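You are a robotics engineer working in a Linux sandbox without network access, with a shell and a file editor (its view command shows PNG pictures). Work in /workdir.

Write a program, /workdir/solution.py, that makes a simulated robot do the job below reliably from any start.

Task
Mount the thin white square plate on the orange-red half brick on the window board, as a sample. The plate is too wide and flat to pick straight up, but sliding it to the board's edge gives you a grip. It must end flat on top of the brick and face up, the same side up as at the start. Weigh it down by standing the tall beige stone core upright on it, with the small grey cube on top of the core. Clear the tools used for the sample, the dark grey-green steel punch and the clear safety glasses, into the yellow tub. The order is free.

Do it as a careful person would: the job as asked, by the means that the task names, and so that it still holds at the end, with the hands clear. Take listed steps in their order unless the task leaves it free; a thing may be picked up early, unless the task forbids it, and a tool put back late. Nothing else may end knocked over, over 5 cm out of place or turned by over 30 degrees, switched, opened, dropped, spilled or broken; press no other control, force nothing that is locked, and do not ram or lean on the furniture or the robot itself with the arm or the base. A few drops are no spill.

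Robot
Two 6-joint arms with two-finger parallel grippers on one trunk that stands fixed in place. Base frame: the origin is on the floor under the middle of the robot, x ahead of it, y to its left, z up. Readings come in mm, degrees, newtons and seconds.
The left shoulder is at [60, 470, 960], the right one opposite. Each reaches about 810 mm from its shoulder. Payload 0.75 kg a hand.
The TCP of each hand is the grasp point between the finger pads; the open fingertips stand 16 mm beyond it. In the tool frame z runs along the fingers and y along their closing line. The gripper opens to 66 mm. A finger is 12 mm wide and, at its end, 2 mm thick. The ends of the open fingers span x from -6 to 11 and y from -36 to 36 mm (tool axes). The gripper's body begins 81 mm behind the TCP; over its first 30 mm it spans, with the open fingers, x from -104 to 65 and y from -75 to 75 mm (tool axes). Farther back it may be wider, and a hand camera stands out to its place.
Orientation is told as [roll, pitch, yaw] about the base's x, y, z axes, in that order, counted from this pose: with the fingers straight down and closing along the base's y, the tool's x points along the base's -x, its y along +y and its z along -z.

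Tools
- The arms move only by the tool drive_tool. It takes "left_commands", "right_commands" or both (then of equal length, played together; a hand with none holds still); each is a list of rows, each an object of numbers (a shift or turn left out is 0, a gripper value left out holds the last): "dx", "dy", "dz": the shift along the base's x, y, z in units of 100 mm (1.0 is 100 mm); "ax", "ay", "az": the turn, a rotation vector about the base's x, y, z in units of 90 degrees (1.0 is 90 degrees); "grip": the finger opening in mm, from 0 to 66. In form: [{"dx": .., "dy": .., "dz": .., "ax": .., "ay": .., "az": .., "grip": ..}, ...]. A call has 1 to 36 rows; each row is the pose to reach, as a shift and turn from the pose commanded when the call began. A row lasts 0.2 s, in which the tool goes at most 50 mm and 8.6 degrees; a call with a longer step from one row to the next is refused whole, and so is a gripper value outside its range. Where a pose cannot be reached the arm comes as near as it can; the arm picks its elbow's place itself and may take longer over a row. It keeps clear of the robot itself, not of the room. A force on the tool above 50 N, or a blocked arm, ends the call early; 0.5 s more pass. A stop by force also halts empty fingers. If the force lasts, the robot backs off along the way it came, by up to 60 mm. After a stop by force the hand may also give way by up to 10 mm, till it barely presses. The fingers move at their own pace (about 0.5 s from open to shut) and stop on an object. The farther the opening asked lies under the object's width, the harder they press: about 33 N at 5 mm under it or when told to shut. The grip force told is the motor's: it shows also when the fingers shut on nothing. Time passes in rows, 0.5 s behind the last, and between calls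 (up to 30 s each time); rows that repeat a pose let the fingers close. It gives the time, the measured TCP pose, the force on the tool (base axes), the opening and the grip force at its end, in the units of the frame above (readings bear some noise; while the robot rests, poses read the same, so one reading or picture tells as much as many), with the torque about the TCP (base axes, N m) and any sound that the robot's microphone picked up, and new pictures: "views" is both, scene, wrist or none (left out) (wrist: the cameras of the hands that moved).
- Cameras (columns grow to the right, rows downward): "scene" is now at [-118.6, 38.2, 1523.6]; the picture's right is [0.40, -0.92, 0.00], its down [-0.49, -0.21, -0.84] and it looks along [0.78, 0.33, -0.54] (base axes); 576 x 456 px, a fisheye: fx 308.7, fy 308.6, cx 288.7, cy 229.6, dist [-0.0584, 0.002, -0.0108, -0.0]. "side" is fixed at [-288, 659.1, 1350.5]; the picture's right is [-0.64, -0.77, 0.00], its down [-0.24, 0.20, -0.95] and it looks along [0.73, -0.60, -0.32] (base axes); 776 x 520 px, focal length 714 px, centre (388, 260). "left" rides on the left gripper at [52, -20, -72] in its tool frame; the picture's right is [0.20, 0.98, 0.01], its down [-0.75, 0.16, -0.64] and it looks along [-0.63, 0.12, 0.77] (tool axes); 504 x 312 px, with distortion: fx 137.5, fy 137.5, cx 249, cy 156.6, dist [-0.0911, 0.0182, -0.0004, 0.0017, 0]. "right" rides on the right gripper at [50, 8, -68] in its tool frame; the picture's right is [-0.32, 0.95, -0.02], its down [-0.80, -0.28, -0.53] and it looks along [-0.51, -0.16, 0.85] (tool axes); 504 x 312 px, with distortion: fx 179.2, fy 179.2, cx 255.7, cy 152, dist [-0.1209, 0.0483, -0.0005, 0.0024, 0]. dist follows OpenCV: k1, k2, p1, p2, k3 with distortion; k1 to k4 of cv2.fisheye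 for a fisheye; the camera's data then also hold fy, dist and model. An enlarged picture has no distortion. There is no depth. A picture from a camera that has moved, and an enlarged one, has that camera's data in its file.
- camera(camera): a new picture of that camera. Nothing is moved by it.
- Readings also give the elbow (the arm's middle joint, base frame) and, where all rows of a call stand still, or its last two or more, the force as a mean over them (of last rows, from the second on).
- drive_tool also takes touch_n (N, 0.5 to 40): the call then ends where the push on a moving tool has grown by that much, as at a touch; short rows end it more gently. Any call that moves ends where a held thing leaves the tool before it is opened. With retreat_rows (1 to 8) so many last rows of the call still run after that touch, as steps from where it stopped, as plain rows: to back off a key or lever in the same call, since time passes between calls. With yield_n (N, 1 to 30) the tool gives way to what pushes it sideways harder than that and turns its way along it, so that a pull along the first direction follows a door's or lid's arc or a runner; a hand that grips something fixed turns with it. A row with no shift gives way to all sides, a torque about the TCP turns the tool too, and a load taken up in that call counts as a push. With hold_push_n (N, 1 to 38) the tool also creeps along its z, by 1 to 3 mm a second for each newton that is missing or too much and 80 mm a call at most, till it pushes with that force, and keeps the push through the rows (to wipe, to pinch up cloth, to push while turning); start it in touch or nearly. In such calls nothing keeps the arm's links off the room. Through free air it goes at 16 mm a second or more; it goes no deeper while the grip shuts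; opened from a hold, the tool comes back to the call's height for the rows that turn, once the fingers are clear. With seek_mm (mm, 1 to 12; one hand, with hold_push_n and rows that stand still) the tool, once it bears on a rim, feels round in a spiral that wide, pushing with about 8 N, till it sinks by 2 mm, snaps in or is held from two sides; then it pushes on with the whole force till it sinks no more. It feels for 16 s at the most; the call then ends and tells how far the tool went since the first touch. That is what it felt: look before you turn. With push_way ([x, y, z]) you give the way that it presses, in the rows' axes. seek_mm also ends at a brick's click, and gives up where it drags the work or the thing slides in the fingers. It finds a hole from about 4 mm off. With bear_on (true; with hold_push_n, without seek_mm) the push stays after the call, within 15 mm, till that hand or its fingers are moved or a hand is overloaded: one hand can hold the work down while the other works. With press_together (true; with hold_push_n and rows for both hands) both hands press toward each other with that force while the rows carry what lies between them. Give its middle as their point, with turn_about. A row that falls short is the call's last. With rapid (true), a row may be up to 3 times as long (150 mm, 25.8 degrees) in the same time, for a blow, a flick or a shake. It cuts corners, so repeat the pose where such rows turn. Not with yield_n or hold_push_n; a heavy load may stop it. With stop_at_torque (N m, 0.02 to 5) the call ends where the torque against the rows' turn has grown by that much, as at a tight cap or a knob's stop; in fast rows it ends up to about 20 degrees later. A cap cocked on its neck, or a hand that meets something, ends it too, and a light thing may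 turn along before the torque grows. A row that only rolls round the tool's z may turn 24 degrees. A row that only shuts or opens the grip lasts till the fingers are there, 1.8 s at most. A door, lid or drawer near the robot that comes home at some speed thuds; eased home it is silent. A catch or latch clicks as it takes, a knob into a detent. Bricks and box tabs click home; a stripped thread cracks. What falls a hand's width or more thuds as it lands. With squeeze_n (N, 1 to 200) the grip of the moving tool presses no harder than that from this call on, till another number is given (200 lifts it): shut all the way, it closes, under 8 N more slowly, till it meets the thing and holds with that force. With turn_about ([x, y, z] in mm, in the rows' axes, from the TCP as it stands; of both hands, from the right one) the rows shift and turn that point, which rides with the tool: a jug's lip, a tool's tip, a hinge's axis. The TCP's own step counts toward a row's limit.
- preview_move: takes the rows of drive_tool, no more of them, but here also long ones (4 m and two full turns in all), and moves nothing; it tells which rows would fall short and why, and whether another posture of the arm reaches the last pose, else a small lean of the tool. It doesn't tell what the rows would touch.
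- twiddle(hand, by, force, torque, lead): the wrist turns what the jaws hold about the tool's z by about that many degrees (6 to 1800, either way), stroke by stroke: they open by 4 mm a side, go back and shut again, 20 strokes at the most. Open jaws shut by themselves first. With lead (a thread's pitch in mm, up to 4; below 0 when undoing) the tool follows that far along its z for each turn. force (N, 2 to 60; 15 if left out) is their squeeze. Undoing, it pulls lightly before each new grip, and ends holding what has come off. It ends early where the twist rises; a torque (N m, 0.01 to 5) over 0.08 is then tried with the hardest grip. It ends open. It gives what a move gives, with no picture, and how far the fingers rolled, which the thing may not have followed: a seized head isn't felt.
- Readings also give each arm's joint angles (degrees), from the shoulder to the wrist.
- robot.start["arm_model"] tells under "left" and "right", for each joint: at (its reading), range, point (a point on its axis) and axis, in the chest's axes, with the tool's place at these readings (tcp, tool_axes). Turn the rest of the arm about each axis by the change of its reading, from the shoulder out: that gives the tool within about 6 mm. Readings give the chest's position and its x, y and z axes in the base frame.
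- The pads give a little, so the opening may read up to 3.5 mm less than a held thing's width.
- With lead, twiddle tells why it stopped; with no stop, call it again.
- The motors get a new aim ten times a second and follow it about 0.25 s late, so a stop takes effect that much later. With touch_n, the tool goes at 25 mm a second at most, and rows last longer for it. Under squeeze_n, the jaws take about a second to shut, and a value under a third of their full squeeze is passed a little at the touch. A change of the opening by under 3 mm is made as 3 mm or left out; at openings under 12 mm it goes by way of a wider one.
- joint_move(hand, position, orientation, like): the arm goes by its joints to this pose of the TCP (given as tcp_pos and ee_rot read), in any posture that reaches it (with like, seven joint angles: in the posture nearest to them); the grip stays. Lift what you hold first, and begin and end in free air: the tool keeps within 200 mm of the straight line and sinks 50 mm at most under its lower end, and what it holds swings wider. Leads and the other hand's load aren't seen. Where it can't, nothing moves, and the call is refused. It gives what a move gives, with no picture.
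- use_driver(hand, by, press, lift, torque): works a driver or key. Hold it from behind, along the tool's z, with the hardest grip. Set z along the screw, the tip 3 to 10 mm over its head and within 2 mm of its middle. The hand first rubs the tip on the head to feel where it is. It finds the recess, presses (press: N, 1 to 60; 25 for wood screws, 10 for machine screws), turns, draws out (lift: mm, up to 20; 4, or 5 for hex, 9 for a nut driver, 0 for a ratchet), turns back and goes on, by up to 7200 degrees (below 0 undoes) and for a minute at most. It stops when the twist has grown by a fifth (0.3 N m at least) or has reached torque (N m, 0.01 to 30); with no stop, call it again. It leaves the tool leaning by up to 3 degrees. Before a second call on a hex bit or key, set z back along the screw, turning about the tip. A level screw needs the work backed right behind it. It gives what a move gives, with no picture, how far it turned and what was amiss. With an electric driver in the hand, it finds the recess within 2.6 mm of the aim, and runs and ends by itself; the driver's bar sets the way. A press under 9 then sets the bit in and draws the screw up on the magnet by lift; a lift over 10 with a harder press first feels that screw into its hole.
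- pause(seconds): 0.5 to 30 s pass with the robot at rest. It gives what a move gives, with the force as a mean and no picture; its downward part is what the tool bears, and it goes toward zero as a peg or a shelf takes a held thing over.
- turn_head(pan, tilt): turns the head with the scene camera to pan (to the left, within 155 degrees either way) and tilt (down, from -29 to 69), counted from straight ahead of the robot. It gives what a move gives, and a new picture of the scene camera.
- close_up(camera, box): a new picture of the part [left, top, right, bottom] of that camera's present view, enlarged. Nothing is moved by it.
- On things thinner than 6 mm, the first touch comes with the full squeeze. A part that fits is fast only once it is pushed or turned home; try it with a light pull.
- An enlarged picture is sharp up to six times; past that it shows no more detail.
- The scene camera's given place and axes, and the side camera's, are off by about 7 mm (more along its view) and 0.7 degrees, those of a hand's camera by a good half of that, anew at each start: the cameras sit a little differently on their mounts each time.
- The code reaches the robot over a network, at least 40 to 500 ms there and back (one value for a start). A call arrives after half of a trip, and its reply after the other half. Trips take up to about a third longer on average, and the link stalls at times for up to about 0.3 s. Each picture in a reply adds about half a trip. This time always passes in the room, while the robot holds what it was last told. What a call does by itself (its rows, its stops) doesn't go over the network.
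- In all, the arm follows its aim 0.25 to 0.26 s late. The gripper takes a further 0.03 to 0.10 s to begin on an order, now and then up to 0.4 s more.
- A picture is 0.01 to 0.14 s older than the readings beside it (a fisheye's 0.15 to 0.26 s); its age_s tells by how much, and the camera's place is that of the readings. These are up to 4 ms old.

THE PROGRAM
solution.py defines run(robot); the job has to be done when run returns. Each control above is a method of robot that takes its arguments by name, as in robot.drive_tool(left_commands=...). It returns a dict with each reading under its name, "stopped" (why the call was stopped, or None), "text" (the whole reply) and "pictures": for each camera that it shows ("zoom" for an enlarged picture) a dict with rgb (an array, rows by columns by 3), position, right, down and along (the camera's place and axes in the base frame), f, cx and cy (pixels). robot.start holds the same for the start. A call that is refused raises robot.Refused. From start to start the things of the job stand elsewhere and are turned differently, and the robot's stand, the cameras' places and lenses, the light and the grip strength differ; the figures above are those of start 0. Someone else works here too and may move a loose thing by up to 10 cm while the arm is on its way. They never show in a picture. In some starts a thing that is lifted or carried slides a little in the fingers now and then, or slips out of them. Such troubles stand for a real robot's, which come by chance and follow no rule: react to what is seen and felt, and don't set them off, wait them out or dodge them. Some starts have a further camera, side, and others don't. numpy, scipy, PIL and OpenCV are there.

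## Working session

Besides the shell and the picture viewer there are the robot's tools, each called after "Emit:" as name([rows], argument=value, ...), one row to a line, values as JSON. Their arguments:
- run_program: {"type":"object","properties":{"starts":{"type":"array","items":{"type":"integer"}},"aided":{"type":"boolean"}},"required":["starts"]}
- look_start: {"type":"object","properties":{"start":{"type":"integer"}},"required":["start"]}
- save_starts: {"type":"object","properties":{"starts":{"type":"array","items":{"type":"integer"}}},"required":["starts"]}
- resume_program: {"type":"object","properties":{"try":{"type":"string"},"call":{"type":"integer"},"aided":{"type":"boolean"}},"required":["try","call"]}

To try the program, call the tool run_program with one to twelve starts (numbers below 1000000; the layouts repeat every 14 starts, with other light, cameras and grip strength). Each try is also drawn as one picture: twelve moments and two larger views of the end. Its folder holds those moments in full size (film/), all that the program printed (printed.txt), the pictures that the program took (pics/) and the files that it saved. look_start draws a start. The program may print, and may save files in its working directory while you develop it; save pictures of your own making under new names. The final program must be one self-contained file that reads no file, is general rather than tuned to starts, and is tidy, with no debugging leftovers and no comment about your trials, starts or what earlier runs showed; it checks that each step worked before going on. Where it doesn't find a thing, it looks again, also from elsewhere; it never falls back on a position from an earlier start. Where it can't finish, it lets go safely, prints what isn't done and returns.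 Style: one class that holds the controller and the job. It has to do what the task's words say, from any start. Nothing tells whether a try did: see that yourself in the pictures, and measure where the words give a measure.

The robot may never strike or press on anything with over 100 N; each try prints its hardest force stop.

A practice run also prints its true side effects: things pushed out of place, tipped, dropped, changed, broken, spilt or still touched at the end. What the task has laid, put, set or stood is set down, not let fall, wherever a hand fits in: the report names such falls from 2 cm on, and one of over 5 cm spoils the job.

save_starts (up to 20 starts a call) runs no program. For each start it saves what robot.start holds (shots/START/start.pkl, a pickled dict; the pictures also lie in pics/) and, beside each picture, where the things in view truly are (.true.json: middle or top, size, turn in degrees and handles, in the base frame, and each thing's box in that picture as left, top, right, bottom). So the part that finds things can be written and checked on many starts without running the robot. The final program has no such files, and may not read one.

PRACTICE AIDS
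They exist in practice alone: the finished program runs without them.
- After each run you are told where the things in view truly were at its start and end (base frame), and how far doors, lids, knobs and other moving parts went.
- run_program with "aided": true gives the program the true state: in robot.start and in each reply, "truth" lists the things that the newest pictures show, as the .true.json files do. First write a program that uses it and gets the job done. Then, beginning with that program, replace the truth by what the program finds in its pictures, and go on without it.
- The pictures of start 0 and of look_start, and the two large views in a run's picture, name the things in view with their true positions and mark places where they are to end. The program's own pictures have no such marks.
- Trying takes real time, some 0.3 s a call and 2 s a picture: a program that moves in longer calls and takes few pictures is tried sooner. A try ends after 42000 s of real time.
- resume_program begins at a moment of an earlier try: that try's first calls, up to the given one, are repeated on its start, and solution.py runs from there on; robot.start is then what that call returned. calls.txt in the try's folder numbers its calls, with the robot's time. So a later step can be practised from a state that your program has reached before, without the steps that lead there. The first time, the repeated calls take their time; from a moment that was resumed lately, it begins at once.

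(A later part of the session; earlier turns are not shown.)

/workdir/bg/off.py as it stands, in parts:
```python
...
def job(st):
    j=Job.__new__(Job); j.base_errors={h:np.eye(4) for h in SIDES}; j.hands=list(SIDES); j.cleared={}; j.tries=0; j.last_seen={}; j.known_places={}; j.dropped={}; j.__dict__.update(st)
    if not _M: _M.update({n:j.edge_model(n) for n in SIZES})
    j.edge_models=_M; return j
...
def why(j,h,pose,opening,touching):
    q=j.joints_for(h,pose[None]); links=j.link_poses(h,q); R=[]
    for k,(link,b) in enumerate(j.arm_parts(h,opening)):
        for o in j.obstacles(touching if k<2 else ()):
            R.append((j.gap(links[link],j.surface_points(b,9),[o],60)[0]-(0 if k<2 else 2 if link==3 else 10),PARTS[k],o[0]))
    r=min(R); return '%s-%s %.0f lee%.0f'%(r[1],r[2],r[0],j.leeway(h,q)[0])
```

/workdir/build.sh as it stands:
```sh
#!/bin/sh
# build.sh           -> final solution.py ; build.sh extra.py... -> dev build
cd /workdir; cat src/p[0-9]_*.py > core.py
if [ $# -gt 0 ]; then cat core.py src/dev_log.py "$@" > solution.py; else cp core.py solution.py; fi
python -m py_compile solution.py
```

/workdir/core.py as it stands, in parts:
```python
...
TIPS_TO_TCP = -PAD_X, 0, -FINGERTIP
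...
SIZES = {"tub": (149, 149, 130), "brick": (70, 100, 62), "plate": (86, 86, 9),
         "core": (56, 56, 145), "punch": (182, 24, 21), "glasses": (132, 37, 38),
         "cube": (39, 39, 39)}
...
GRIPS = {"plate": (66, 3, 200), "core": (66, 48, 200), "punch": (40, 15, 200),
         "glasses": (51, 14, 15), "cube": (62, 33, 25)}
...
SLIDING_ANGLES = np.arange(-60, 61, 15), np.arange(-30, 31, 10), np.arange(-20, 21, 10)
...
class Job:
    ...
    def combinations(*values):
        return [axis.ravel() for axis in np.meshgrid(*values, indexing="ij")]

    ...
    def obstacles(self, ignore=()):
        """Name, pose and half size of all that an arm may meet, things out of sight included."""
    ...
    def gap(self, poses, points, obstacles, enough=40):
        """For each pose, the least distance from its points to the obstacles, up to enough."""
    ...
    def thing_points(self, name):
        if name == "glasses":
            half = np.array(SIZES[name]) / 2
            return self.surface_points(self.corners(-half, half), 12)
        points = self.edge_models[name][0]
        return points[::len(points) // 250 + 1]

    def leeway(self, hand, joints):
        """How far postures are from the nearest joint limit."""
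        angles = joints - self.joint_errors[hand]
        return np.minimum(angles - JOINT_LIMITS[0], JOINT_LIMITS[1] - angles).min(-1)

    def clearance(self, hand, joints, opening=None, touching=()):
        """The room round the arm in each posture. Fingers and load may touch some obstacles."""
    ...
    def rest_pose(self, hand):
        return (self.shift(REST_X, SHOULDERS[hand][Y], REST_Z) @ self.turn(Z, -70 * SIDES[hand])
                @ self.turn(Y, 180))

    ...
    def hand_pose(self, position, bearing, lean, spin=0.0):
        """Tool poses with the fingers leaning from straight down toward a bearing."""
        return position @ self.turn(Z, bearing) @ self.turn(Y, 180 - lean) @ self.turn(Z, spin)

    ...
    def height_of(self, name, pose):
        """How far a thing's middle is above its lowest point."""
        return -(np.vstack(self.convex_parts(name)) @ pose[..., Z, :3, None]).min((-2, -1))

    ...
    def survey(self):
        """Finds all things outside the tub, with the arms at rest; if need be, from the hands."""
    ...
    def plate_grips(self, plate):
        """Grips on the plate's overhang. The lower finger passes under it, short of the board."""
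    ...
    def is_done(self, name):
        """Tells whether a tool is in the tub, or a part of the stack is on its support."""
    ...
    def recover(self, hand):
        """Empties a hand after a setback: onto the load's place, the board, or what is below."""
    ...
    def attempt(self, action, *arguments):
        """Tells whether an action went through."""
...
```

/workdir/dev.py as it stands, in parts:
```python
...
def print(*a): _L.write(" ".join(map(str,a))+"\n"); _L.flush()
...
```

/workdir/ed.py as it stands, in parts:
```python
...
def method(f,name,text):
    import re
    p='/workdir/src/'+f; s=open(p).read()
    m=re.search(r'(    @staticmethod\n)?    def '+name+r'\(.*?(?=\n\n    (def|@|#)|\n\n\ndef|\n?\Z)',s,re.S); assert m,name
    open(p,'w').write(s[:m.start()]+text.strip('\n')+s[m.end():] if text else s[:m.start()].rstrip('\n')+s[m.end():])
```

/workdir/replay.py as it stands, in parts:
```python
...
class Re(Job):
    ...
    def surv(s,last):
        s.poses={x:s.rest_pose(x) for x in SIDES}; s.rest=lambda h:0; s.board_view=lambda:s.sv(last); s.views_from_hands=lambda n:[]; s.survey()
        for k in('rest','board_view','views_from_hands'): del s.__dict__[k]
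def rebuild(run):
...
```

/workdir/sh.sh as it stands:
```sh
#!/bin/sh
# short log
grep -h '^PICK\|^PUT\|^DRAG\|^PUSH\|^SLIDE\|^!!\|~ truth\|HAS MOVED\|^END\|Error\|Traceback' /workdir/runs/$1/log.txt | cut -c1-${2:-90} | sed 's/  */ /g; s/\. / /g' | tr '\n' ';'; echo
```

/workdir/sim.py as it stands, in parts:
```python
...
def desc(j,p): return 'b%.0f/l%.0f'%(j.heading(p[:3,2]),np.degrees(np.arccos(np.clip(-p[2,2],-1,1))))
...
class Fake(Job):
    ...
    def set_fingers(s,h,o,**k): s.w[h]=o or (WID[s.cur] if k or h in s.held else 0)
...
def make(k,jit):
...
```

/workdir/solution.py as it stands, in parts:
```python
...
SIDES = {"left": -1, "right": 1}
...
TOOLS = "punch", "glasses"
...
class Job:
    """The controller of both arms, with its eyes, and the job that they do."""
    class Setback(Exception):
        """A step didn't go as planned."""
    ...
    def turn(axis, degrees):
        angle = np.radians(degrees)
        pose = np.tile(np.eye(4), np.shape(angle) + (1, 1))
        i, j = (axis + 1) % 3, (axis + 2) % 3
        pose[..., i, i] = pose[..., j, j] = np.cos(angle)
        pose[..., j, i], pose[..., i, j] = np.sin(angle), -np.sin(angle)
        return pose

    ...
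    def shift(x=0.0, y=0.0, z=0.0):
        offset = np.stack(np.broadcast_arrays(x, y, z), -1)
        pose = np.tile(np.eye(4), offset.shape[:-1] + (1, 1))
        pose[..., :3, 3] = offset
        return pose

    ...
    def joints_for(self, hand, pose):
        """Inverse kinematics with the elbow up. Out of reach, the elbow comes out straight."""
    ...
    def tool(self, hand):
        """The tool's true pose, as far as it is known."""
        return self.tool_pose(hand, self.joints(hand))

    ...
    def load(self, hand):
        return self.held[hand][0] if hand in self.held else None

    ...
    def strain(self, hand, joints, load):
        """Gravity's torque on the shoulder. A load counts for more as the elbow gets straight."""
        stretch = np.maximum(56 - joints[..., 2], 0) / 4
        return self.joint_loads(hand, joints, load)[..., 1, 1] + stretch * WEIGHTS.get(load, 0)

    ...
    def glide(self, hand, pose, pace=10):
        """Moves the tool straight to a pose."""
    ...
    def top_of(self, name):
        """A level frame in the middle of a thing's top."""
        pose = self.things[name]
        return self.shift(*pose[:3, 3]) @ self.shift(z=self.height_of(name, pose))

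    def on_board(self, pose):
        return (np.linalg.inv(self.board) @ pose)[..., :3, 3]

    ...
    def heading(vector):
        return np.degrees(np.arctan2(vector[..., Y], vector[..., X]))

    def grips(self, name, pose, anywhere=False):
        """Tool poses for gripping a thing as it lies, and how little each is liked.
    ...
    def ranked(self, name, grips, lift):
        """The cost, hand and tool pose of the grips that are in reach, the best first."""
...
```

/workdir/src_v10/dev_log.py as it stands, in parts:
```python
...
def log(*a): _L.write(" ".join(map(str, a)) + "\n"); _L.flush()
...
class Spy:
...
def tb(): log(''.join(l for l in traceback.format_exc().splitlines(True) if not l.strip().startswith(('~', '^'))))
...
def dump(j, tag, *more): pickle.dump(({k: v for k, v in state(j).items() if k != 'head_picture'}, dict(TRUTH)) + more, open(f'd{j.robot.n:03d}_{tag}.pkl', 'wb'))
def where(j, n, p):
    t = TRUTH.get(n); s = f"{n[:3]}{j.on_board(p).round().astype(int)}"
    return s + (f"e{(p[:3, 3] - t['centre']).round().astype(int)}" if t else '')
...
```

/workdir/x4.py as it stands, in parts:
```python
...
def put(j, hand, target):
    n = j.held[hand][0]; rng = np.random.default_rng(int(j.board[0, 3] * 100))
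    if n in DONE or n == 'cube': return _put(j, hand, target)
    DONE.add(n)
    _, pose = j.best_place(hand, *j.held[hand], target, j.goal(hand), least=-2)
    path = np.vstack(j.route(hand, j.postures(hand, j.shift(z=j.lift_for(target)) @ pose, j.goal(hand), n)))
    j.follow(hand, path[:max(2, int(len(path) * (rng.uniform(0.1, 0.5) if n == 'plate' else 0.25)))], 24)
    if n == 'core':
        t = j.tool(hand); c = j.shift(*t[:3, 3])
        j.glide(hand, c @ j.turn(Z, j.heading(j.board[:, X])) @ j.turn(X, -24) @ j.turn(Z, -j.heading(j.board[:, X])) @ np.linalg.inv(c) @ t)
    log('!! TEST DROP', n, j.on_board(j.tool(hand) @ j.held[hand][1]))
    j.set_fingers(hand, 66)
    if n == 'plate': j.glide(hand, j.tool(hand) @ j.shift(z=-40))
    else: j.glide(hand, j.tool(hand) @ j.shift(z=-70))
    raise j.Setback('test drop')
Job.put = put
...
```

```bash
cd /workdir && ./build.sh && cmp solution.py solution_039.py && echo restored
cat v/l1.txt v/l2.txt | awk '{print $3}' | sort | uniq -c; grep -h FAIL v/l1.txt v/l2.txt | cut -c1-260; pkill -f "sim.py 3[07]0"
cat > t56.py <<'E'
from replay import *
from sim import Fake,R,desc
if not os.path.exists('v/s70230.pkl'):
    j=rebuild('039_start70230'); K=j.tape.kind; S=[k for k in K if K[k]=='zoom' and k+1 not in K]
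    j.surv(S[1]); j.things['plate']=j.top_of('brick')@j.shift(z=4.5)
    for n in TOOLS: j.things.pop(n,None)
    j.cleared={n:j.shift(z=60)@j.turn(Y,90) for n in TOOLS}; j.surv(293); del j.things['core']; j.last_seen.pop('core'); j.surv(319)
    pickle.dump({k:v for k,v in j.__dict__.items() if k not in('tape','robot','edge_models')},open('v/s70230.pkl','wb'))
j=job(pickle.load(open('v/s70230.pkl','rb'))); j.__class__=Fake; j.w={h:66 for h in SIDES}; j.robot=R; j.rng=np.random.default_rng(0); j.out=''
print({n:j.on_board(p).round() for n,p in j.things.items()},j.heading(j.things['core'][:,2])-j.heading(j.board[:,0]))
p=j.things['core']
for any_,lift in((False,40),(True,0)):
    r=j.ranked('core',j.grips('core',p,any_),lift); print(any_,len(r),{h:sum(x[1]==h for x in r) for h in SIDES})
    for c,h,g in r[:48:12]: print('  %.0f'%c,h,desc(j,g),why(j,h,g,66,('board','core')),'G%.1f'%j.strain(h,j.joints_for(h,g),'core'))
E
python t56.py
```

```text
restored
    140 OK
{'tub': array([175., 684.,  65.]), 'brick': array([ 84., 212.,  31.]), 'plate': array([ 86., 209.,  66.]), 'core': array([182., 170.,  28.]), 'cube': array([226., 409.,  20.])} -74.14247060618163
False 0 {'left': 0, 'right': 0}
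True 4 {'left': 0, 'right': 4}
  28 right b-49/l15 k-plate 1 lee29 G11.3
```

```bash
cd /workdir; cat > t57.py <<'E'
"""toppled core recovery, offline: t57.py first last step | t57.py k,k,k"""
from sim import *
def toppled(k):
    if k==0:
        j=job(pickle.load(open('v/s70230.pkl','rb'))); j.__class__=Fake; j.w={h:66 for h in SIDES}; j.robot=R; j.rng=np.random.default_rng(0); j.out=''; j.last_seen={}
        j.goals={h:j.joints_for(h,j.rest_pose(h))-j.joint_errors[h] for h in SIDES}; j.nudges=3; return j
    tag,j=make(k,1); rng=j.rng
    for t in TOOLS: del j.things[t]
    j.cleared={n:j.shift(z=60)@j.turn(Y,90) for n in TOOLS}; j.nudges=3
    j.things['plate']=j.top_of('brick')@j.shift(z=4.5)@j.turn(Z,rng.uniform(0,90)); c=j.on_board(j.things['core'])
    while True:
        p=j.board@j.shift(*c[:2],28)@j.turn(Z,rng.uniform(0,360))@j.shift(rng.uniform(60,130))@j.turn(Z,rng.normal()*25+90)@j.turn(X,90)
        if j.gap(p[None],j.thing_points('core'),j.obstacles(('board','core')))[0]>0 and j.on_board(p)[0]>20: break
    j.things['core']=p; return j
if __name__=='__main__':
  for k in (range(*map(int,sys.argv[1:])) if sys.argv[2:] else map(int,sys.argv[1].split(','))):
    j=toppled(k); p=j.things['core']; t0=time.time(); steps=''
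    def pr(x): j.out+=' !!'+x[9:]
    core.print=pr; fails=0
    for t in range(10):
        j.tries=t+1; j.survey(); n=len(j.out); ok=j.attempt(j.advance,'core')
        for h in list(j.held): j.recover(h)
        o=j.out[n:]; steps+='-' if 'no hand' in o else '!' if '!!' in o else 'S' if 'SLIDE' in o else 'R' if 'RELAY' in o else 'P'
        if j.is_done('core') or 'no hand' in o: break
    print(k,'OK' if j.is_done('core') else 'FAIL','%d,%d/%d'%(*j.on_board(p)[:2],(j.heading(p[:,2])-j.heading(j.board[:,0])+90)%180-90),steps,'HEAVY'*('HEAVY' in j.out),'%.0fs'%(time.time()-t0),j.out if os.environ.get('V') else '',flush=True)
E
cat > top.sh <<'E'
#!/bin/bash
export OMP_NUM_THREADS=1 OPENBLAS_NUM_THREADS=1; cat src/p[0-9]_*.py > core.py
timeout 560 python t57.py 0 $1 2 > v/a1.txt 2>&1 & timeout 560 python t57.py 1 $1 2 > v/a2.txt 2>&1; wait
sort -n v/a1.txt v/a2.txt | sed 's/ [0-9]*s $//; s/ *$//' | tr '\n' ';'; echo; cat v/a1.txt v/a2.txt | awk '{print $2}' | sort | uniq -c
E
chmod +x top.sh; time ./top.sh 44
```

```text
0 FAIL 182,169/-74 -;1 OK 136,113/8 SP;2 OK 146,348/-77 SP;3 FAIL 138,132/38 -;4 OK 123,299/-62 !P;5 OK 119,332/-64 RP;6 OK 144,327/-59 P;7 FAIL 144,148/8 -;8 OK 179,189/59 SSSSSSSSSP;9 OK 156,287/-64 P;10 OK 205,270/-83 SP;11 OK 183,287/-70 SP;12 FAIL 121,148/27 -;13 OK 186,227/-71 SRP;14 OK 189,253/76 S!P;15 OK 161,350/82 P;16 OK 201,272/70 SP;17 OK 107,340/76 RP;18 OK 163,308/-72 P;19 OK 135,340/-32 P;20 OK 169,270/56 SSSSSP;21 OK 157,313/-70 P;22 OK 169,313/-36 SP;23 FAIL 126,159/42 SSSSSSSSSS;24 OK 122,363/-59 P;25 OK 129,289/86 P;26 OK 207,337/78 SP;27 OK 192,283/79 SP;28 OK 143,132/48 SRP;29 FAIL 112,170/11 -;30 OK 160,311/-20 RP;31 OK 99,305/-77 P;32 OK 122,272/-30 SP;33 OK 195,332/-70 SP;34 FAIL 167,145/28 -;35 OK 128,378/-62 P;36 OK 196,263/85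 SP;37 OK 172,169/-73 SSSP;38 OK 125,146/80 SSSSSSSRP;39 OK 166,163/49 SP;40 OK 180,297/-75 SP;41 FAIL 148,153/37 -;42 OK 84,270/-18 SP;43 FAIL 151,142/38 -;
      9 FAIL
     35 OK
real	6m48.311s
user	11m54.500s
sys	0m1.185s
```

```bash
cd /workdir; cat > t58.py <<'E'
from t57 import *
for k in (0,3,7,12,23,29,34,41,43):
    j=toppled(k); p=j.things['core']; line='%d br %s'%(k,j.on_board(j.things['brick'])[:2].round())
    for any_,lift in((False,0),(False,40),(True,0),(True,40)):
        r=j.ranked('core',j.grips('core',p,any_),lift); line+=' | %d'%len(r)
        if r and (lift or not any_):
            G=[j.strain(h,j.joints_for(h,g),'core') for c,h,g in r]; c,h,g=r[np.argmin(G)]; line+=' %s %s G%.1f'%(h[0],desc(j,g),min(G))
    g,_=j.grips('core',p); q=j.joints_for('right',g); cl=np.where(j.leeway('right',q)>5,j.clearance('right',q,66,('board','core')),-99)
    print(line,'|',desc(j,g[cl.argmax()]),why(j,'right',g[cl.argmax()],66,('board','core')))
E
python t58.py
```

```text
0 br [ 84. 212.] | 0 | 0 | 4 | 3 r b-7/l18 G10.6 | b-69/l20 k-plate -6 lee21
3 br [ 51. 223.] | 0 | 0 | 63 | 51 r b-27/l20 G7.7 | b-147/l15 fore-right wall -18 lee31
7 br [ 53. 240.] | 0 | 0 | 86 | 76 r b12/l48 G7.6 | b3/l15 fore-right wall -2 lee33
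12 br [ 55. 238.] | 0 | 0 | 114 | 94 r b14/l62 G7.1 | b-154/l10 d405-window -1 lee29
23 br [ 49. 235.] | 0 | 0 | 56 | 53 r b6/l62 G7.1 | b38/l20 fore-right wall -11 lee32
29 br [ 49. 243.] | 0 | 0 | 189 | 95 r b38/l60 G9.2 | b8/l10 fore-right wall -12 lee28
34 br [ 57. 227.] | 0 | 0 | 48 | 40 r b5/l25 G8.6 | b27/l40 fore-right wall -14 lee6
41 br [ 84. 226.] | 0 | 0 | 11 | 11 r b14/l25 G6.8 | b36/l35 fore-right wall -21 lee6
43 br [ 96. 212.] | 0 | 0 | 18 | 17 r b-24/l20 G8.9 | b36/l15 rail-right reveal -15 lee41
```

```bash
cd /workdir && cp -r src src_v11; cat > e21.py <<'E'
from ed import *
method('p6_plan.py','grips','''
    def grips(self, name, pose, anywhere=False):
        """Tool poses for gripping a thing as it lies, and how little each is liked.

        A thing that is only to be slid may be gripped anywhere along its length, askew and banked.
        """
        if name == "plate":
            return self.plate_grips(pose)
        spots, askews, banks = {"punch": (12,), "glasses": (-45, 45)}.get(name, (0,)), (0,), (0,)
        if name == "core" and abs(pose[Z, Z]) > 0.9:
            bearings, leans, heights = np.arange(0, 360, 10), np.arange(0, 81, 10), (84, 98)
        elif name == "core":
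            bearings, heights = self.heading(pose[:, Z]) + np.array([0, 180]), (7,)
            leans, banks, spots = np.arange(-50, 51, 10), np.arange(-20, 21, 5), (-12, 0, 12)
            if anywhere:
                spots, askews, heights = np.arange(-66, 67, 22), (-12, 0, 12), (7, 14)
        elif name == "cube":
            bearings = self.heading(pose[:, X]) + np.arange(0, 360, 90)
            leans, askews, heights = np.arange(-30, 61, 5), np.arange(-16, 17, 8), (11,)
            if anywhere:
                leans, askews, banks, heights = *SLIDING_ANGLES, (11, 20)
        else:
            bearings = self.heading(pose[:, X]) + np.array([0, 180])
            leans, heights = np.arange(-45, 46, 5), (2.5 if name == "punch" else 7,)
            if anywhere:
                end = SIZES[name][X] / 2 - 8
                leans, askews, banks, spots = *SLIDING_ANGLES, np.linspace(-min(end, 60), end, 7)
        bearing, lean, spot, askew, bank, height = self.combinations(
            bearings, leans, spots, askews, banks, heights)
        sine, dip = np.sin(np.radians(lean)), GRIPS[name][0] / 2 * np.sin(np.radians(bank))
        rise = height + 5 * np.abs(sine) + np.abs(dip) - self.height_of(name, pose)
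        tips = (self.shift(*pose[:3, 3]) @ self.turn(Z, bearings[0]) @ self.shift(spot)
                @ self.turn(Z, bearing + askew - bearings[0]) @ self.turn(X, bank)
                @ self.shift(0 if name in TOOLS else 14 * sine, 0, rise))
        grips = self.hand_pose(tips, 0, lean) @ self.shift(*TIPS_TO_TCP)
        slanting = 6 if name in TOOLS and not anywhere else 25
        costs = np.abs(np.abs(lean) - 30) / slanting + (height - heights[0]) / 7
        return grips, costs + (askew / 7) ** 2 + (bank / 4) ** 2
''')
E
PYTHONPATH=/workdir python e21.py && cat src/p[0-9]_*.py > core.py && python t58.py; export OMP_NUM_THREADS=1; V=1 timeout 500 python t57.py 0,3,7,8,12 > v/a1.txt & timeout 500 python t57.py 23,29,34,41,43,20,38 > v/a2.txt; wait; cut -c1-420 v/a1.txt v/a2.txt
```

```text
0 br [ 84. 212.] | 0 | 0 | 2 | 2 r b-44/l21 G11.1 | b-43/l11 k-plate -4 lee30
3 br [ 51. 223.] | 1 r b-91/l18 G10.6 | 0 | 87 | 67 r b-45/l20 G8.0 | b-91/l18 k-plate 1 lee33
7 br [ 53. 240.] | 17 r b15/l41 G9.2 | 13 r b15/l41 G9.2 | 120 | 120 r b15/l50 G7.6 | b-87/l20 fore-right wall 12 lee24
12 br [ 55. 238.] | 0 | 0 | 120 | 120 r b13/l52 G7.1 | b-154/l10 d405-window -1 lee29
23 br [ 49. 235.] | 0 | 0 | 119 | 109 r b-6/l28 G7.6 | b29/l51 rail-right wall -3 lee5
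29 br [ 49. 243.] | 0 | 0 | 199 | 128 r b27/l36 G10.5 | b31/l44 f-plate -1 lee19
34 br [ 57. 227.] | 3 r b-63/l15 G11.3 | 2 r b-63/l20 G11.3 | 70 | 59 r b-4/l28 G8.5 | b-91/l22 rail-plate 9 lee7
41 br [ 84. 226.] | 0 | 0 | 11 | 9 r b-7/l28 G7.0 | b24/l41 k-plate -5 lee10
43 br [ 96. 212.] | 0 | 0 | 18 | 18 r b-14/l22 G8.6 | b20/l31 k-plate -6 lee18
0 FAIL 182,169/-74 -  1s  | SLIDE !!no hand gets at the core
3 OK 138,132/38 SSRP  43s  | SLIDE | cor36 r b-4/l22 rail-right reveal2 e91 G9.9 to [165. 201.] | SLIDE | cor26 r b8/l21 rail-plate2 e86 G10.4 to [164. 318.] | cor25 r b33/l20 cam-brick3 e57 G12.4 tilt90 RELAY tilt90 elb40 tilt88 elb40 tilt76 elb42 tilt39 >b15/l71  e65 G12.8 | cor94 l b-30/l80  e122 G9.0 >b-35/l81  e70 G12.6
7 OK 144,148/8 P  5s  | cor27 r b15/l41 rail-plate1 e109 G9.2 tilt90 tilt90 tilt86 tilt72 >b-0/l49  e93 G9.2
8 FAIL 179,189/59 -  1s  | SLIDE !!no hand gets at the core
12 FAIL 121,148/27 -  3s  | SLIDE !!no hand gets at the core
23 FAIL 126,159/42 -  3s 
29 FAIL 112,170/11 -  4s 
34 OK 167,145/28 P  8s 
41 FAIL 148,153/37 -  1s 
43 FAIL 151,142/38 -  1s 
20 OK 169,270/56 RP  27s 
38 OK 125,146/80 !P  26s 
```

```bash
cd /workdir; cat > t59.py <<'E'
from sim import *
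import solution_039 as old
for k in range(6):
    tag,j=make(k,1)
    for n in('punch','glasses','core','cube'):
        a,b=j.grips(n,j.things[n]),old.Job.grips(j,n,j.things[n]); assert np.allclose(a[0],b[0]) and np.allclose(a[1],b[1]),n
print('normal grips unchanged')
E
python t59.py; export OMP_NUM_THREADS=1; python t48.py 0 420 | tail -1 > v/a1.txt & python t48.py 420 840 | tail -1 > v/a2.txt; wait; cat v/a1.txt v/a2.txt; python t46.py | head -1
cat > x9.py <<'E'
_put = Job.put; DONE = set()
def put(j, hand, target):
    n = j.held[hand][0]; rng = np.random.default_rng(int(j.board[0, 3] * 100))
    if n in DONE or n != 'core': return _put(j, hand, target)
    DONE.add(n)
    t = j.tool(hand); c = j.shift(*t[:3, 3]) @ j.turn(Z, j.heading(j.board[:, X]) + rng.uniform(-35, 35))
    j.glide(hand, c @ j.turn(X, -27) @ np.linalg.inv(c) @ t)
    log('!! TEST DROP', n, j.on_board(j.tool(hand) @ j.held[hand][1]))
    j.set_fingers(hand, 66); j.glide(hand, j.tool(hand) @ j.shift(z=-70))
    raise j.Setback('test drop')
Job.put = put
MOST_TRIES = 8
def run(robot):
    try:
        JOB[0] = j = Job(Spy(robot)); j.run()
    except Exception: tb(); raise
E
./build.sh x9.py
```

```text
normal grips unchanged
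420 410 {'now': 10}
420 409 {'now': 10}
now left b32/l60 [-69. -79.] k-tub 3 lee29  3.0272746086120605
```

Emit:
run_program(starts=[70222,70225,70226,70227,70229,70231,70232,70233], aided=true)

```text
start 70222: the program ran to its end; ended at 946 s after 403 calls; force stops 0; side effects: none; picture: runs/042_start70222/film.png
truly, at the start (base frame, mm): safety glasses middle [364.0, 93.0, 881.0], turned 96.0 degrees; rinsing tub middle [507.0, 348.0, 927.0], turned -109.0 degrees; masonry punch middle [432.0, 142.0, 873.0], turned -81.0 degrees; blank face plate middle [492.0, -38.0, 867.0], turned -10.0 degrees; half brick middle [401.0, -154.0, 893.0], turned 75.0 degrees; stone core middle [517.0, -176.0, 935.0], turned 109.0 degrees; cement mortar cube middle [505.0, 189.0, 882.0], turned 150.0 degrees; scrap of red barrier tape middle [434.0, -249.0, 868.0], its own corners [[355.0, -236.0, 862.0], [363.0, -287.0, 866.0], [514.0, -262.0, 864.0], [506.0, -213.0, 862.0]], 81% lying open; yellow card middle [398.0, 442.0, 863.0], its own corners [[376.0, 471.0, 862.0], [371.0, 416.0, 862.0], [421.0, 412.0, 862.0], [425.0, 467.0, 862.0]], 100% lying open
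truly, at the end (base frame, mm): safety glasses middle [523.0, 315.0, 932.0], turned -14.0 degrees; rinsing tub middle [510.0, 344.0, 927.0], turned -107.0 degrees; masonry punch middle [521.0, 348.0, 938.0], turned -159.0 degrees; blank face plate middle [400.0, -155.0, 929.0], turned -43.0 degrees; half brick middle [401.0, -154.0, 893.0], turned 75.0 degrees; stone core middle [400.0, -155.0, 1006.0], turned 137.0 degrees; cement mortar cube middle [398.0, -154.0, 1098.0], turned 81.0 degrees; yellow card middle [398.0, 442.0, 863.0], its own corners [[376.0, 471.0, 862.0], [371.0, 416.0, 862.0], [421.0, 412.0, 862.0], [425.0, 467.0, 862.0]], 100% lying open; laser level head middle [500.0, 567.0, 1017.0], turned to 0.0 degrees (shut 0.0, open 360.0); laser level middle [495.0, 569.0, 983.0], turned -109.0 degrees; scrap of red barrier tape middle [441.0, -268.0, 867.0], its own corners [[360.0, -263.0, 864.0], [374.0, -313.0, 872.0], [522.0, -273.0, 866.0], [508.0, -223.0, 862.0]], 93% lying open
truly, parts that move: laser level head turns from 0 (shut) to 360 (open) degrees: 0 at the start, 0 to 0 on the way, 0 at the end; laser level power button slides from 0 (shut) to 3 (open) mm: -0 at the start, -0 to -0 on the way, -0 at the end; front window left casement turns from 0 (shut) to 75 (open) degrees: 0 at the start, 0 to 0 on the way, 0 at the end; front window right casement turns from 0 (shut) to 75 (open) degrees: 0 at the start, 0 to 0 on the way, 0 at the end
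Setback: test drop
The job is done.

start 70225: the program ran to its end; ended at 958 s after 406 calls; force stops 0; side effects: none; picture: runs/042_start70225/film.png
truly, at the start (base frame, mm): safety glasses middle [396.0, 186.0, 884.0], turned 80.0 degrees; rinsing tub middle [529.0, 323.0, 930.0], turned -107.0 degrees; masonry punch middle [452.0, 172.0, 876.0], turned -92.0 degrees; blank face plate middle [405.0, 6.0, 870.0], turned 151.0 degrees; half brick middle [401.0, -122.0, 896.0], turned -1.0 degrees; stone core middle [521.0, -89.0, 938.0], turned -143.0 degrees; cement mortar cube middle [557.0, 64.0, 885.0], turned -24.0 degrees; scrap of red barrier tape middle [494.0, -219.0, 871.0], its own corners [[413.0, -211.0, 865.0], [425.0, -261.0, 869.0], [574.0, -227.0, 868.0], [563.0, -179.0, 865.0]], 81% lying open
truly, at the end (base frame, mm): safety glasses middle [542.0, 286.0, 935.0], turned 164.0 degrees; rinsing tub middle [529.0, 317.0, 930.0], turned -105.0 degrees; masonry punch middle [540.0, 321.0, 941.0], turned -156.0 degrees; blank face plate middle [406.0, -122.0, 932.0], turned 128.0 degrees; half brick middle [401.0, -122.0, 896.0], turned -1.0 degrees; stone core middle [405.0, -121.0, 1009.0], turned 179.0 degrees; cement mortar cube middle [404.0, -114.0, 1101.0], turned -53.0 degrees; yellow card middle [414.0, 468.0, 866.0], its own corners [[390.0, 496.0, 865.0], [388.0, 441.0, 865.0], [438.0, 440.0, 865.0], [440.0, 495.0, 866.0]], 100% lying open; laser level power button middle [438.0, 619.0, 907.0], slid to -0.0 (shut 0.0, open 3.0); laser level middle [503.0, 601.0, 986.0], turned -105.0 degrees
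truly, parts that move: laser level head turns from 0 (shut) to 360 (open) degrees: 0 at the start, 0 to 0 on the way, 0 at the end; laser level power button slides from 0 (shut) to 3 (open) mm: -0 at the start, -0 to -0 on the way, -0 at the end; front window right casement turns from 0 (shut) to 75 (open) degrees: 0 at the start, 0 to 0 on the way, 0 at the end; front window left casement turns from 0 (shut) to 75 (open) degrees: 0 at the start, 0 to 0 on the way, 0 at the end
Setback: someone has moved the punch
Setback: test drop
Setback: the left arm was stopped: stopped in row 9 (left hand): the held thing left the tool; the commanded pose is now the measured one
The job is done.

start 70226: the program ran to its end; ended at 878 s after 375 calls; force stops 0; side effects: none; picture: runs/042_start70226/film.png
truly, at the start (base frame, mm): safety glasses middle [384.0, 218.0, 876.0], turned -112.0 degrees; rinsing tub middle [515.0, 309.0, 922.0], turned -99.0 degrees; masonry punch middle [428.0, 149.0, 867.0], turned -112.0 degrees; blank face plate middle [489.0, -25.0, 862.0], turned -85.0 degrees; half brick middle [368.0, -117.0, 888.0], turned 167.0 degrees; stone core middle [475.0, -135.0, 929.0], turned -166.0 degrees; cement mortar cube middle [554.0, 79.0, 877.0], turned 101.0 degrees; scrap of red barrier tape middle [446.0, -229.0, 863.0], its own corners [[366.0, -217.0, 857.0], [375.0, -268.0, 861.0], [525.0, -242.0, 859.0], [518.0, -193.0, 857.0]], 81% lying open; yellow card middle [408.0, 461.0, 858.0], its own corners [[385.0, 490.0, 857.0], [381.0, 436.0, 857.0], [431.0, 432.0, 857.0], [435.0, 486.0, 857.0]], 100% lying open
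truly, at the end (base frame, mm): safety glasses middle [481.0, 293.0, 927.0], turned -88.0 degrees; rinsing tub middle [512.0, 309.0, 922.0], turned -100.0 degrees; masonry punch middle [512.0, 303.0, 931.0], turned -61.0 degrees; blank face plate middle [371.0, -115.0, 923.0], turned -86.0 degrees; half brick middle [369.0, -116.0, 888.0], turned 167.0 degrees; stone core middle [369.0, -117.0, 1001.0], turned -155.0 degrees; cement mortar cube middle [364.0, -114.0, 1093.0], turned 32.0 degrees; yellow card middle [408.0, 461.0, 858.0], its own corners [[385.0, 490.0, 857.0], [381.0, 436.0, 857.0], [431.0, 432.0, 857.0], [435.0, 486.0, 857.0]], 100% lying open; laser level middle [505.0, 588.0, 978.0], turned -109.0 degrees
truly, parts that move: laser level head turns from 0 (shut) to 360 (open) degrees: 0 at the start, 0 to 0 on the way, 0 at the end; laser level power button slides from 0 (shut) to 3 (open) mm: -0 at the start, -0 to -0 on the way, -0 at the end; front window right casement turns from 0 (shut) to 75 (open) degrees: 0 at the start, 0 to 0 on the way, 0 at the end; front window left casement turns from 0 (shut) to 75 (open) degrees: 0 at the start, 0 to 0 on the way, 0 at the end
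Setback: test drop
The job is done.

start 70227: the program ran to its end; ended at 948 s after 372 calls; force stops 0; side effects: none; picture: runs/042_start70227/film.png
truly, at the start (base frame, mm): safety glasses middle [314.0, 172.0, 893.0], turned 91.0 degrees; rinsing tub middle [406.0, 395.0, 939.0], turned 3.0 degrees; masonry punch middle [371.0, 212.0, 884.0], turned 87.0 degrees; blank face plate middle [327.0, 18.0, 878.0], turned -112.0 degrees; half brick middle [294.0, -121.0, 905.0], turned 82.0 degrees; stone core middle [448.0, -110.0, 946.0], turned 95.0 degrees; cement mortar cube middle [483.0, 123.0, 894.0], turned 103.0 degrees; yellow card middle [324.0, 476.0, 875.0], its own corners [[300.0, 504.0, 874.0], [298.0, 449.0, 874.0], [347.0, 447.0, 874.0], [350.0, 502.0, 874.0]], 100% lying open; long batten middle [182.0, -1026.0, 987.0], turned -92.0 degrees; laser level head middle [419.0, 606.0, 1029.0], turned to 0.0 degrees (shut 0.0, open 360.0)
truly, at the end (base frame, mm): safety glasses middle [442.0, 370.0, 944.0], turned -141.0 degrees; rinsing tub middle [414.0, 392.0, 939.0], turned 4.0 degrees; masonry punch middle [417.0, 397.0, 947.0], turned 50.0 degrees; blank face plate middle [295.0, -121.0, 940.0], turned -126.0 degrees; half brick middle [294.0, -121.0, 905.0], turned 82.0 degrees; stone core middle [296.0, -121.0, 1017.0], turned 110.0 degrees; cement mortar cube middle [293.0, -119.0, 1110.0], turned 20.0 degrees; yellow card middle [324.0, 476.0, 875.0], its own corners [[300.0, 504.0, 874.0], [298.0, 449.0, 874.0], [347.0, 447.0, 874.0], [350.0, 502.0, 874.0]], 100% lying open; laser level power button middle [350.0, 626.0, 916.0], slid to -0.0 (shut 0.0, open 3.0); laser level middle [415.0, 607.0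, 994.0], turned -106.0 degrees; offcut of red cord middle [423.0, 703.0, 879.0]; scrap of red barrier tape middle [392.0, -213.0, 880.0], its own corners [[313.0, -197.0, 875.0], [320.0, -249.0, 877.0], [471.0, -228.0, 877.0], [465.0, -178.0, 874.0]], 85% lying open
truly, parts that move: laser level head turns from 0 (shut) to 360 (open) degrees: 0 at the start, 0 to 0 on the way, 0 at the end; laser level power button slides from 0 (shut) to 3 (open) mm: -0 at the start, -0 to -0 on the way, -0 at the end; front window right casement turns from 0 (shut) to 75 (open) degrees: 0 at the start, 0 to 0 on the way, 0 at the end; front window left casement turns from 0 (shut) to 75 (open) degrees: 0 at the start, 0 to 0 on the way, 0 at the end
Setback: test drop
The job is done.

start 70229: the program ran to its end; ended at 1195 s after 443 calls; force stops 0; side effects: core sample tipped; picture: runs/042_start70229/film.png
truly, at the start (base frame, mm): safety glasses middle [285.0, 139.0, 889.0], turned -90.0 degrees; rinsing tub middle [403.0, 314.0, 936.0], turned -96.0 degrees; masonry punch middle [349.0, 145.0, 881.0], turned -91.0 degrees; blank face plate middle [411.0, -14.0, 875.0], turned -158.0 degrees; half brick middle [327.0, -129.0, 901.0], turned -177.0 degrees; stone core middle [416.0, -133.0, 943.0], turned -8.0 degrees; cement mortar cube middle [430.0, 83.0, 890.0], turned -95.0 degrees; yellow card middle [272.0, 441.0, 871.0], its own corners [[246.0, 468.0, 871.0], [248.0, 413.0, 871.0], [298.0, 415.0, 871.0], [296.0, 470.0, 871.0]], 100% lying open
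truly, at the end (base frame, mm): safety glasses middle [370.0, 306.0, 940.0], turned -87.0 degrees; rinsing tub middle [403.0, 312.0, 936.0], turned -97.0 degrees; masonry punch middle [405.0, 307.0, 944.0], turned -71.0 degrees; blank face plate middle [324.0, -130.0, 937.0], turned -175.0 degrees; half brick middle [320.0, -129.0, 901.0], turned -176.0 degrees; stone core middle [321.0, -129.0, 1014.0], turned -31.0 degrees; cement mortar cube middle [318.0, -126.0, 1107.0], turned -160.0 degrees; laser level middle [351.0, 580.0, 991.0], turned -101.0 degrees; yellow card middle [272.0, 441.0, 871.0], its own corners [[246.0, 468.0, 871.0], [248.0, 413.0, 871.0], [298.0, 415.0, 871.0], [296.0, 470.0, 871.0]], 100% lying open; offcut of red cord middle [324.0, 697.0, 875.0]; scrap of red barrier tape middle [398.0, -238.0, 876.0], its own corners [[318.0, -236.0, 871.0], [333.0, -285.0, 874.0], [479.0, -241.0, 873.0], [465.0, -193.0, 871.0]], 83% lying open
truly, parts that move: laser level head turns from 0 (shut) to 360 (open) degrees: 0 at the start, 0 to 0 on the way, 0 at the end; laser level power button slides from 0 (shut) to 3 (open) mm: -0 at the start, -0 to -0 on the way, -0 at the end; front window right casement turns from 0 (shut) to 75 (open) degrees: 0 at the start, 0 to 0 on the way, 0 at the end; front window left casement turns from 0 (shut) to 75 (open) degrees: 0 at the start, 0 to 0 on the way, 0 at the end
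Setback: something is in the left hand's way
Setback: test drop
The job is done.

start 70231: the program ran to its end; ended at 981 s after 371 calls; force stops 0; side effects: none; picture: runs/042_start70231/film.png
truly, at the start (base frame, mm): safety glasses middle [343.0, 227.0, 892.0], turned 74.0 degrees; rinsing tub middle [472.0, 443.0, 938.0], turned -93.0 degrees; masonry punch middle [413.0, 261.0, 883.0], turned -90.0 degrees; blank face plate middle [481.0, 97.0, 878.0], turned 76.0 degrees; half brick middle [342.0, -30.0, 904.0], turned -2.0 degrees; stone core middle [482.0, 6.0, 945.0], turned 104.0 degrees; cement mortar cube middle [528.0, 245.0, 893.0], turned 173.0 degrees; yellow card middle [363.0, 559.0, 874.0], its own corners [[339.0, 588.0, 873.0], [337.0, 533.0, 873.0], [387.0, 531.0, 873.0], [389.0, 586.0, 873.0]], 100% lying open; scrap of red barrier tape middle [434.0, -128.0, 879.0], its own corners [[353.0, -120.0, 873.0], [364.0, -170.0, 877.0], [513.0, -138.0, 875.0], [504.0, -89.0, 873.0]], 81% lying open
truly, at the end (base frame, mm): safety glasses middle [495.0, 462.0, 943.0], turned 148.0 degrees; rinsing tub middle [466.0, 444.0, 938.0], turned -97.0 degrees; masonry punch middle [470.0, 440.0, 947.0], turned -50.0 degrees; blank face plate middle [346.0, -30.0, 939.0], turned 52.0 degrees; half brick middle [344.0, -30.0, 904.0], turned -2.0 degrees; stone core middle [344.0, -29.0, 1017.0], turned 53.0 degrees; cement mortar cube middle [338.0, -29.0, 1109.0], turned 120.0 degrees; yellow card middle [363.0, 559.0, 874.0], its own corners [[339.0, 588.0, 873.0], [337.0, 533.0, 873.0], [387.0, 531.0, 873.0], [389.0, 586.0, 873.0]], 100% lying open; laser level head middle [458.0, 690.0, 1028.0], turned to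 0.0 degrees (shut 0.0, open 360.0); laser level power button middle [388.0, 710.0, 915.0], slid to -0.0 (shut 0.0, open 3.0); laser level middle [453.0, 691.0, 994.0], turned -106.0 degrees
truly, parts that move: laser level power button slides from 0 (shut) to 3 (open) mm: -0 at the start, -0 to -0 on the way, -0 at the end; laser level head turns from 0 (shut) to 360 (open) degrees: 0 at the start, 0 to 0 on the way, 0 at the end; front window right casement turns from 0 (shut) to 75 (open) degrees: 0 at the start, 0 to 0 on the way, 0 at the end; front window left casement turns from 0 (shut) to 75 (open) degrees: 0 at the start, 0 to 0 on the way, 0 at the end
Setback: the left arm was stopped: stopped in row 24 (left hand): the held thing left the tool; the commanded pose is now the measured one
The job is done.

start 70232: the program ran to its end; ended at 776 s after 258 calls; force stops 0; side effects: core sample tipped; core sample was dropped, not set down; picture: runs/042_start70232/film.png
truly, at the start (base frame, mm): safety glasses middle [312.0, 450.0, 877.0], turned 97.0 degrees; rinsing tub middle [451.0, 496.0, 923.0], turned -92.0 degrees; masonry punch middle [395.0, 318.0, 868.0], turned -68.0 degrees; blank face plate middle [383.0, 144.0, 862.0], turned -90.0 degrees; half brick middle [315.0, 29.0, 889.0], turned -3.0 degrees; stone core middle [401.0, 9.0, 930.0], turned 16.0 degrees; cement mortar cube middle [516.0, 210.0, 878.0], turned -92.0 degrees; long batten middle [182.0, -881.0, 971.0], turned -93.0 degrees; front window right casement middle [618.0, 141.0, 1440.0], turned to 0.0 degrees (shut 0.0, open 75.0)
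truly, at the end (base frame, mm): safety glasses middle [427.0, 474.0, 928.0], turned 134.0 degrees; rinsing tub middle [450.0, 496.0, 923.0], turned -93.0 degrees; masonry punch middle [456.0, 494.0, 932.0], turned -43.0 degrees; blank face plate middle [308.0, 26.0, 924.0], turned -121.0 degrees; half brick middle [315.0, 29.0, 889.0], turned -3.0 degrees; stone core middle [484.0, -23.0, 885.0], turned 165.0 degrees; cement mortar cube middle [516.0, 210.0, 878.0], turned -92.0 degrees; yellow card middle [346.0, 618.0, 859.0], its own corners [[322.0, 647.0, 858.0], [319.0, 592.0, 858.0], [369.0, 590.0, 858.0], [372.0, 645.0, 858.0]], 100% lying open; laser level head middle [443.0, 747.0, 1013.0], turned to 0.0 degrees (shut 0.0, open 360.0); long batten middle [182.0, -881.0, 971.0], turned -93.0 degrees; laser level power button middle [374.0, 769.0, 900.0], slid to -0.0 (shut 0.0, open 3.0); laser level middle [439.0, 749.0, 978.0], turned -107.0 degrees
truly, parts that move: front window right casement turns from 0 (shut) to 75 (open) degrees: 0 at the start, 0 to 0 on the way, 0 at the end; laser level head turns from 0 (shut) to 360 (open) degrees: 0 at the start, 0 to 0 on the way, 0 at the end; laser level power button slides from 0 (shut) to 3 (open) mm: -0 at the start, -0 to -0 on the way, -0 at the end; front window left casement turns from 0 (shut) to 75 (open) degrees: 0 at the start, 0 to 0 on the way, 0 at the end
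Setback: test drop
Setback: no hand gets at the core
Setback: no hand gets at the core
Setback: no hand gets at the core
Setback: no hand gets at the core
Setback: no hand gets at the core
Setback: no hand gets at the core
Setback: no hand gets at the core
Not in place: core, cube.

start 70233: the program ran to its end; ended at 952 s after 426 calls; force stops 0; side effects: none; picture: runs/042_start70233/film.png
truly, at the start (base frame, mm): safety glasses middle [390.0, 250.0, 887.0], turned -81.0 degrees; rinsing tub middle [466.0, 430.0, 934.0], turned 19.0 degrees; masonry punch middle [451.0, 244.0, 879.0], turned -94.0 degrees; blank face plate middle [432.0, 59.0, 873.0], turned 109.0 degrees; half brick middle [426.0, -73.0, 899.0], turned 6.0 degrees; stone core middle [558.0, 11.0, 941.0], turned 61.0 degrees; cement mortar cube middle [530.0, 188.0, 888.0], turned 104.0 degrees; yellow card middle [363.0, 514.0, 869.0], its own corners [[336.0, 539.0, 869.0], [341.0, 484.0, 869.0], [391.0, 489.0, 869.0], [385.0, 544.0, 869.0]], 100% lying open; laser level head middle [439.0, 657.0, 1023.0], turned to 0.0 degrees (shut 0.0, open 360.0)
truly, at the end (base frame, mm): safety glasses middle [513.0, 466.0, 938.0], turned -30.0 degrees; rinsing tub middle [486.0, 445.0, 934.0], turned 30.0 degrees; masonry punch middle [498.0, 433.0, 947.0], turned 140.0 degrees; blank face plate middle [429.0, -73.0, 935.0], turned 113.0 degrees; half brick middle [426.0, -73.0, 899.0], turned 6.0 degrees; stone core middle [428.0, -73.0, 1012.0], turned -102.0 degrees; cement mortar cube middle [422.0, -69.0, 1105.0], turned 40.0 degrees; yellow card middle [363.0, 514.0, 869.0], its own corners [[336.0, 539.0, 869.0], [341.0, 484.0, 869.0], [391.0, 489.0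, 869.0], [385.0, 544.0, 869.0]], 100% lying open; laser level middle [434.0, 657.0, 989.0], turned -98.0 degrees; offcut of red cord middle [368.0, 741.0, 873.0]
truly, parts that move: laser level head turns from 0 (shut) to 360 (open) degrees: 0 at the start, 0 to 0 on the way, 0 at the end; laser level power button slides from 0 (shut) to 3 (open) mm: -0 at the start, -0 to -0 on the way, -0 at the end; front window left casement turns from 0 (shut) to 75 (open) degrees: 0 at the start, 0 to 0 on the way, 0 at the end; front window right casement turns from 0 (shut) to 75 (open) degrees: 0 at the start, 0 to 0 on the way, 0 at the end
Setback: something has been moved
Setback: test drop
The job is done.
```

```bash
cd /workdir && cp solution_039.py solution.py; n=$(ls runs | tail -1 | cut -c1-3); for r in runs/${n}_*; do echo "== $r"; ./sh.sh ${r#runs/} 70 | sed 's/.*TEST DROP//; s/PICK cube.*//; s/~ truth [0-9]* //g; s/moved //g' | cut -c1-600; done
```

```text
== runs/042_start70222
 core [212.7 185.6 106.2]; tape [ 7 -19 -1.] tilt None;!! SETBACK in advance test drop;PICK core right b-40 l50;PUT core plate;
== runs/042_start70225
 core [166.6 233.6 99 ];!! SETBACK in advance test drop;PICK core right b10 l50;PUT core plate;
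== runs/042_start70226
 core [165.8 193.8 98.4]; tape [ -1 -10 0.] tilt None;!! SETBACK in advance test drop;PICK core right b-10 l50;PUT core plate;
== runs/042_start70227
 core [189.7 198.9 100.9];!! SETBACK in advance test drop;PICK core right b-10 l50;PUT core plate;
== runs/042_start70229
 core [168.2 208.3 111.9]; plate [-33 0 0.] tilt 0; brick [-8 0 0.] tilt 0;!! SETBACK in advance test drop;PUSH [25.1 -2.1]; plate [5 0 0.] tilt 0; plate [ 9 -1 0.] tilt 0; plate [ 5 -1 0.] tilt 0; plate [7 0 0.] tilt 0;PICK core right b1 l20;PUT core plate;
== runs/042_start70231
PICK punch left b91 l30; punch [-3 0 0.] tilt 0;PUT punch tub;PICK glasses left b74 l30;PUT glasses tub; tub [-5 1 0.] tilt 0; punch [-5 1 0.] tilt 48; glasses [-3 0 0.] tilt 90; tub [-2 1 0.] tilt 0;DRAG [ -18.7 22.6 -158.7 26.8]; plate [-157 27 0.] tilt 0; plate [-4 2 0.] tilt 0;PICK plate right b33 l73; plate [5 3 9.] tilt 9;PUT plate brick;PUSH [12 -0.7]; plate [3 0 0.] tilt 0; plate [3 0 0.] tilt 0; plate [ 4 -1 0.] tilt 0; plate [3 0 0.] tilt 0;PICK core left b-70 l60;!! SETBACK in advance the left arm was stopped: stopped in row 24 (lef; core [-1 6 -3.] tilt 0;PICK core right b20 l50;PU
== runs/042_start70232
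 core [127.7 182.3 105.4]; tape [ 0 -26 -2.] tilt None; tape [ 5 -5 1.] tilt None;!! SETBACK in advance test drop;!! SETBACK in best_slide no hand gets at the core;!! SETBACK in best_slide no hand gets at the core;!! SETBACK in best_slide no hand gets at the core;!! SETBACK in best_slide no hand gets at the core;!! SETBACK in best_slide no hand gets at the core;!! SETBACK in best_slide no hand gets at the core;!! SETBACK in best_slide no hand gets at the core;
== runs/042_start70233
 core [184.8 264.1 102.6];!! SETBACK in advance test drop;PICK core left b-67 l33;PUT core plate;
```

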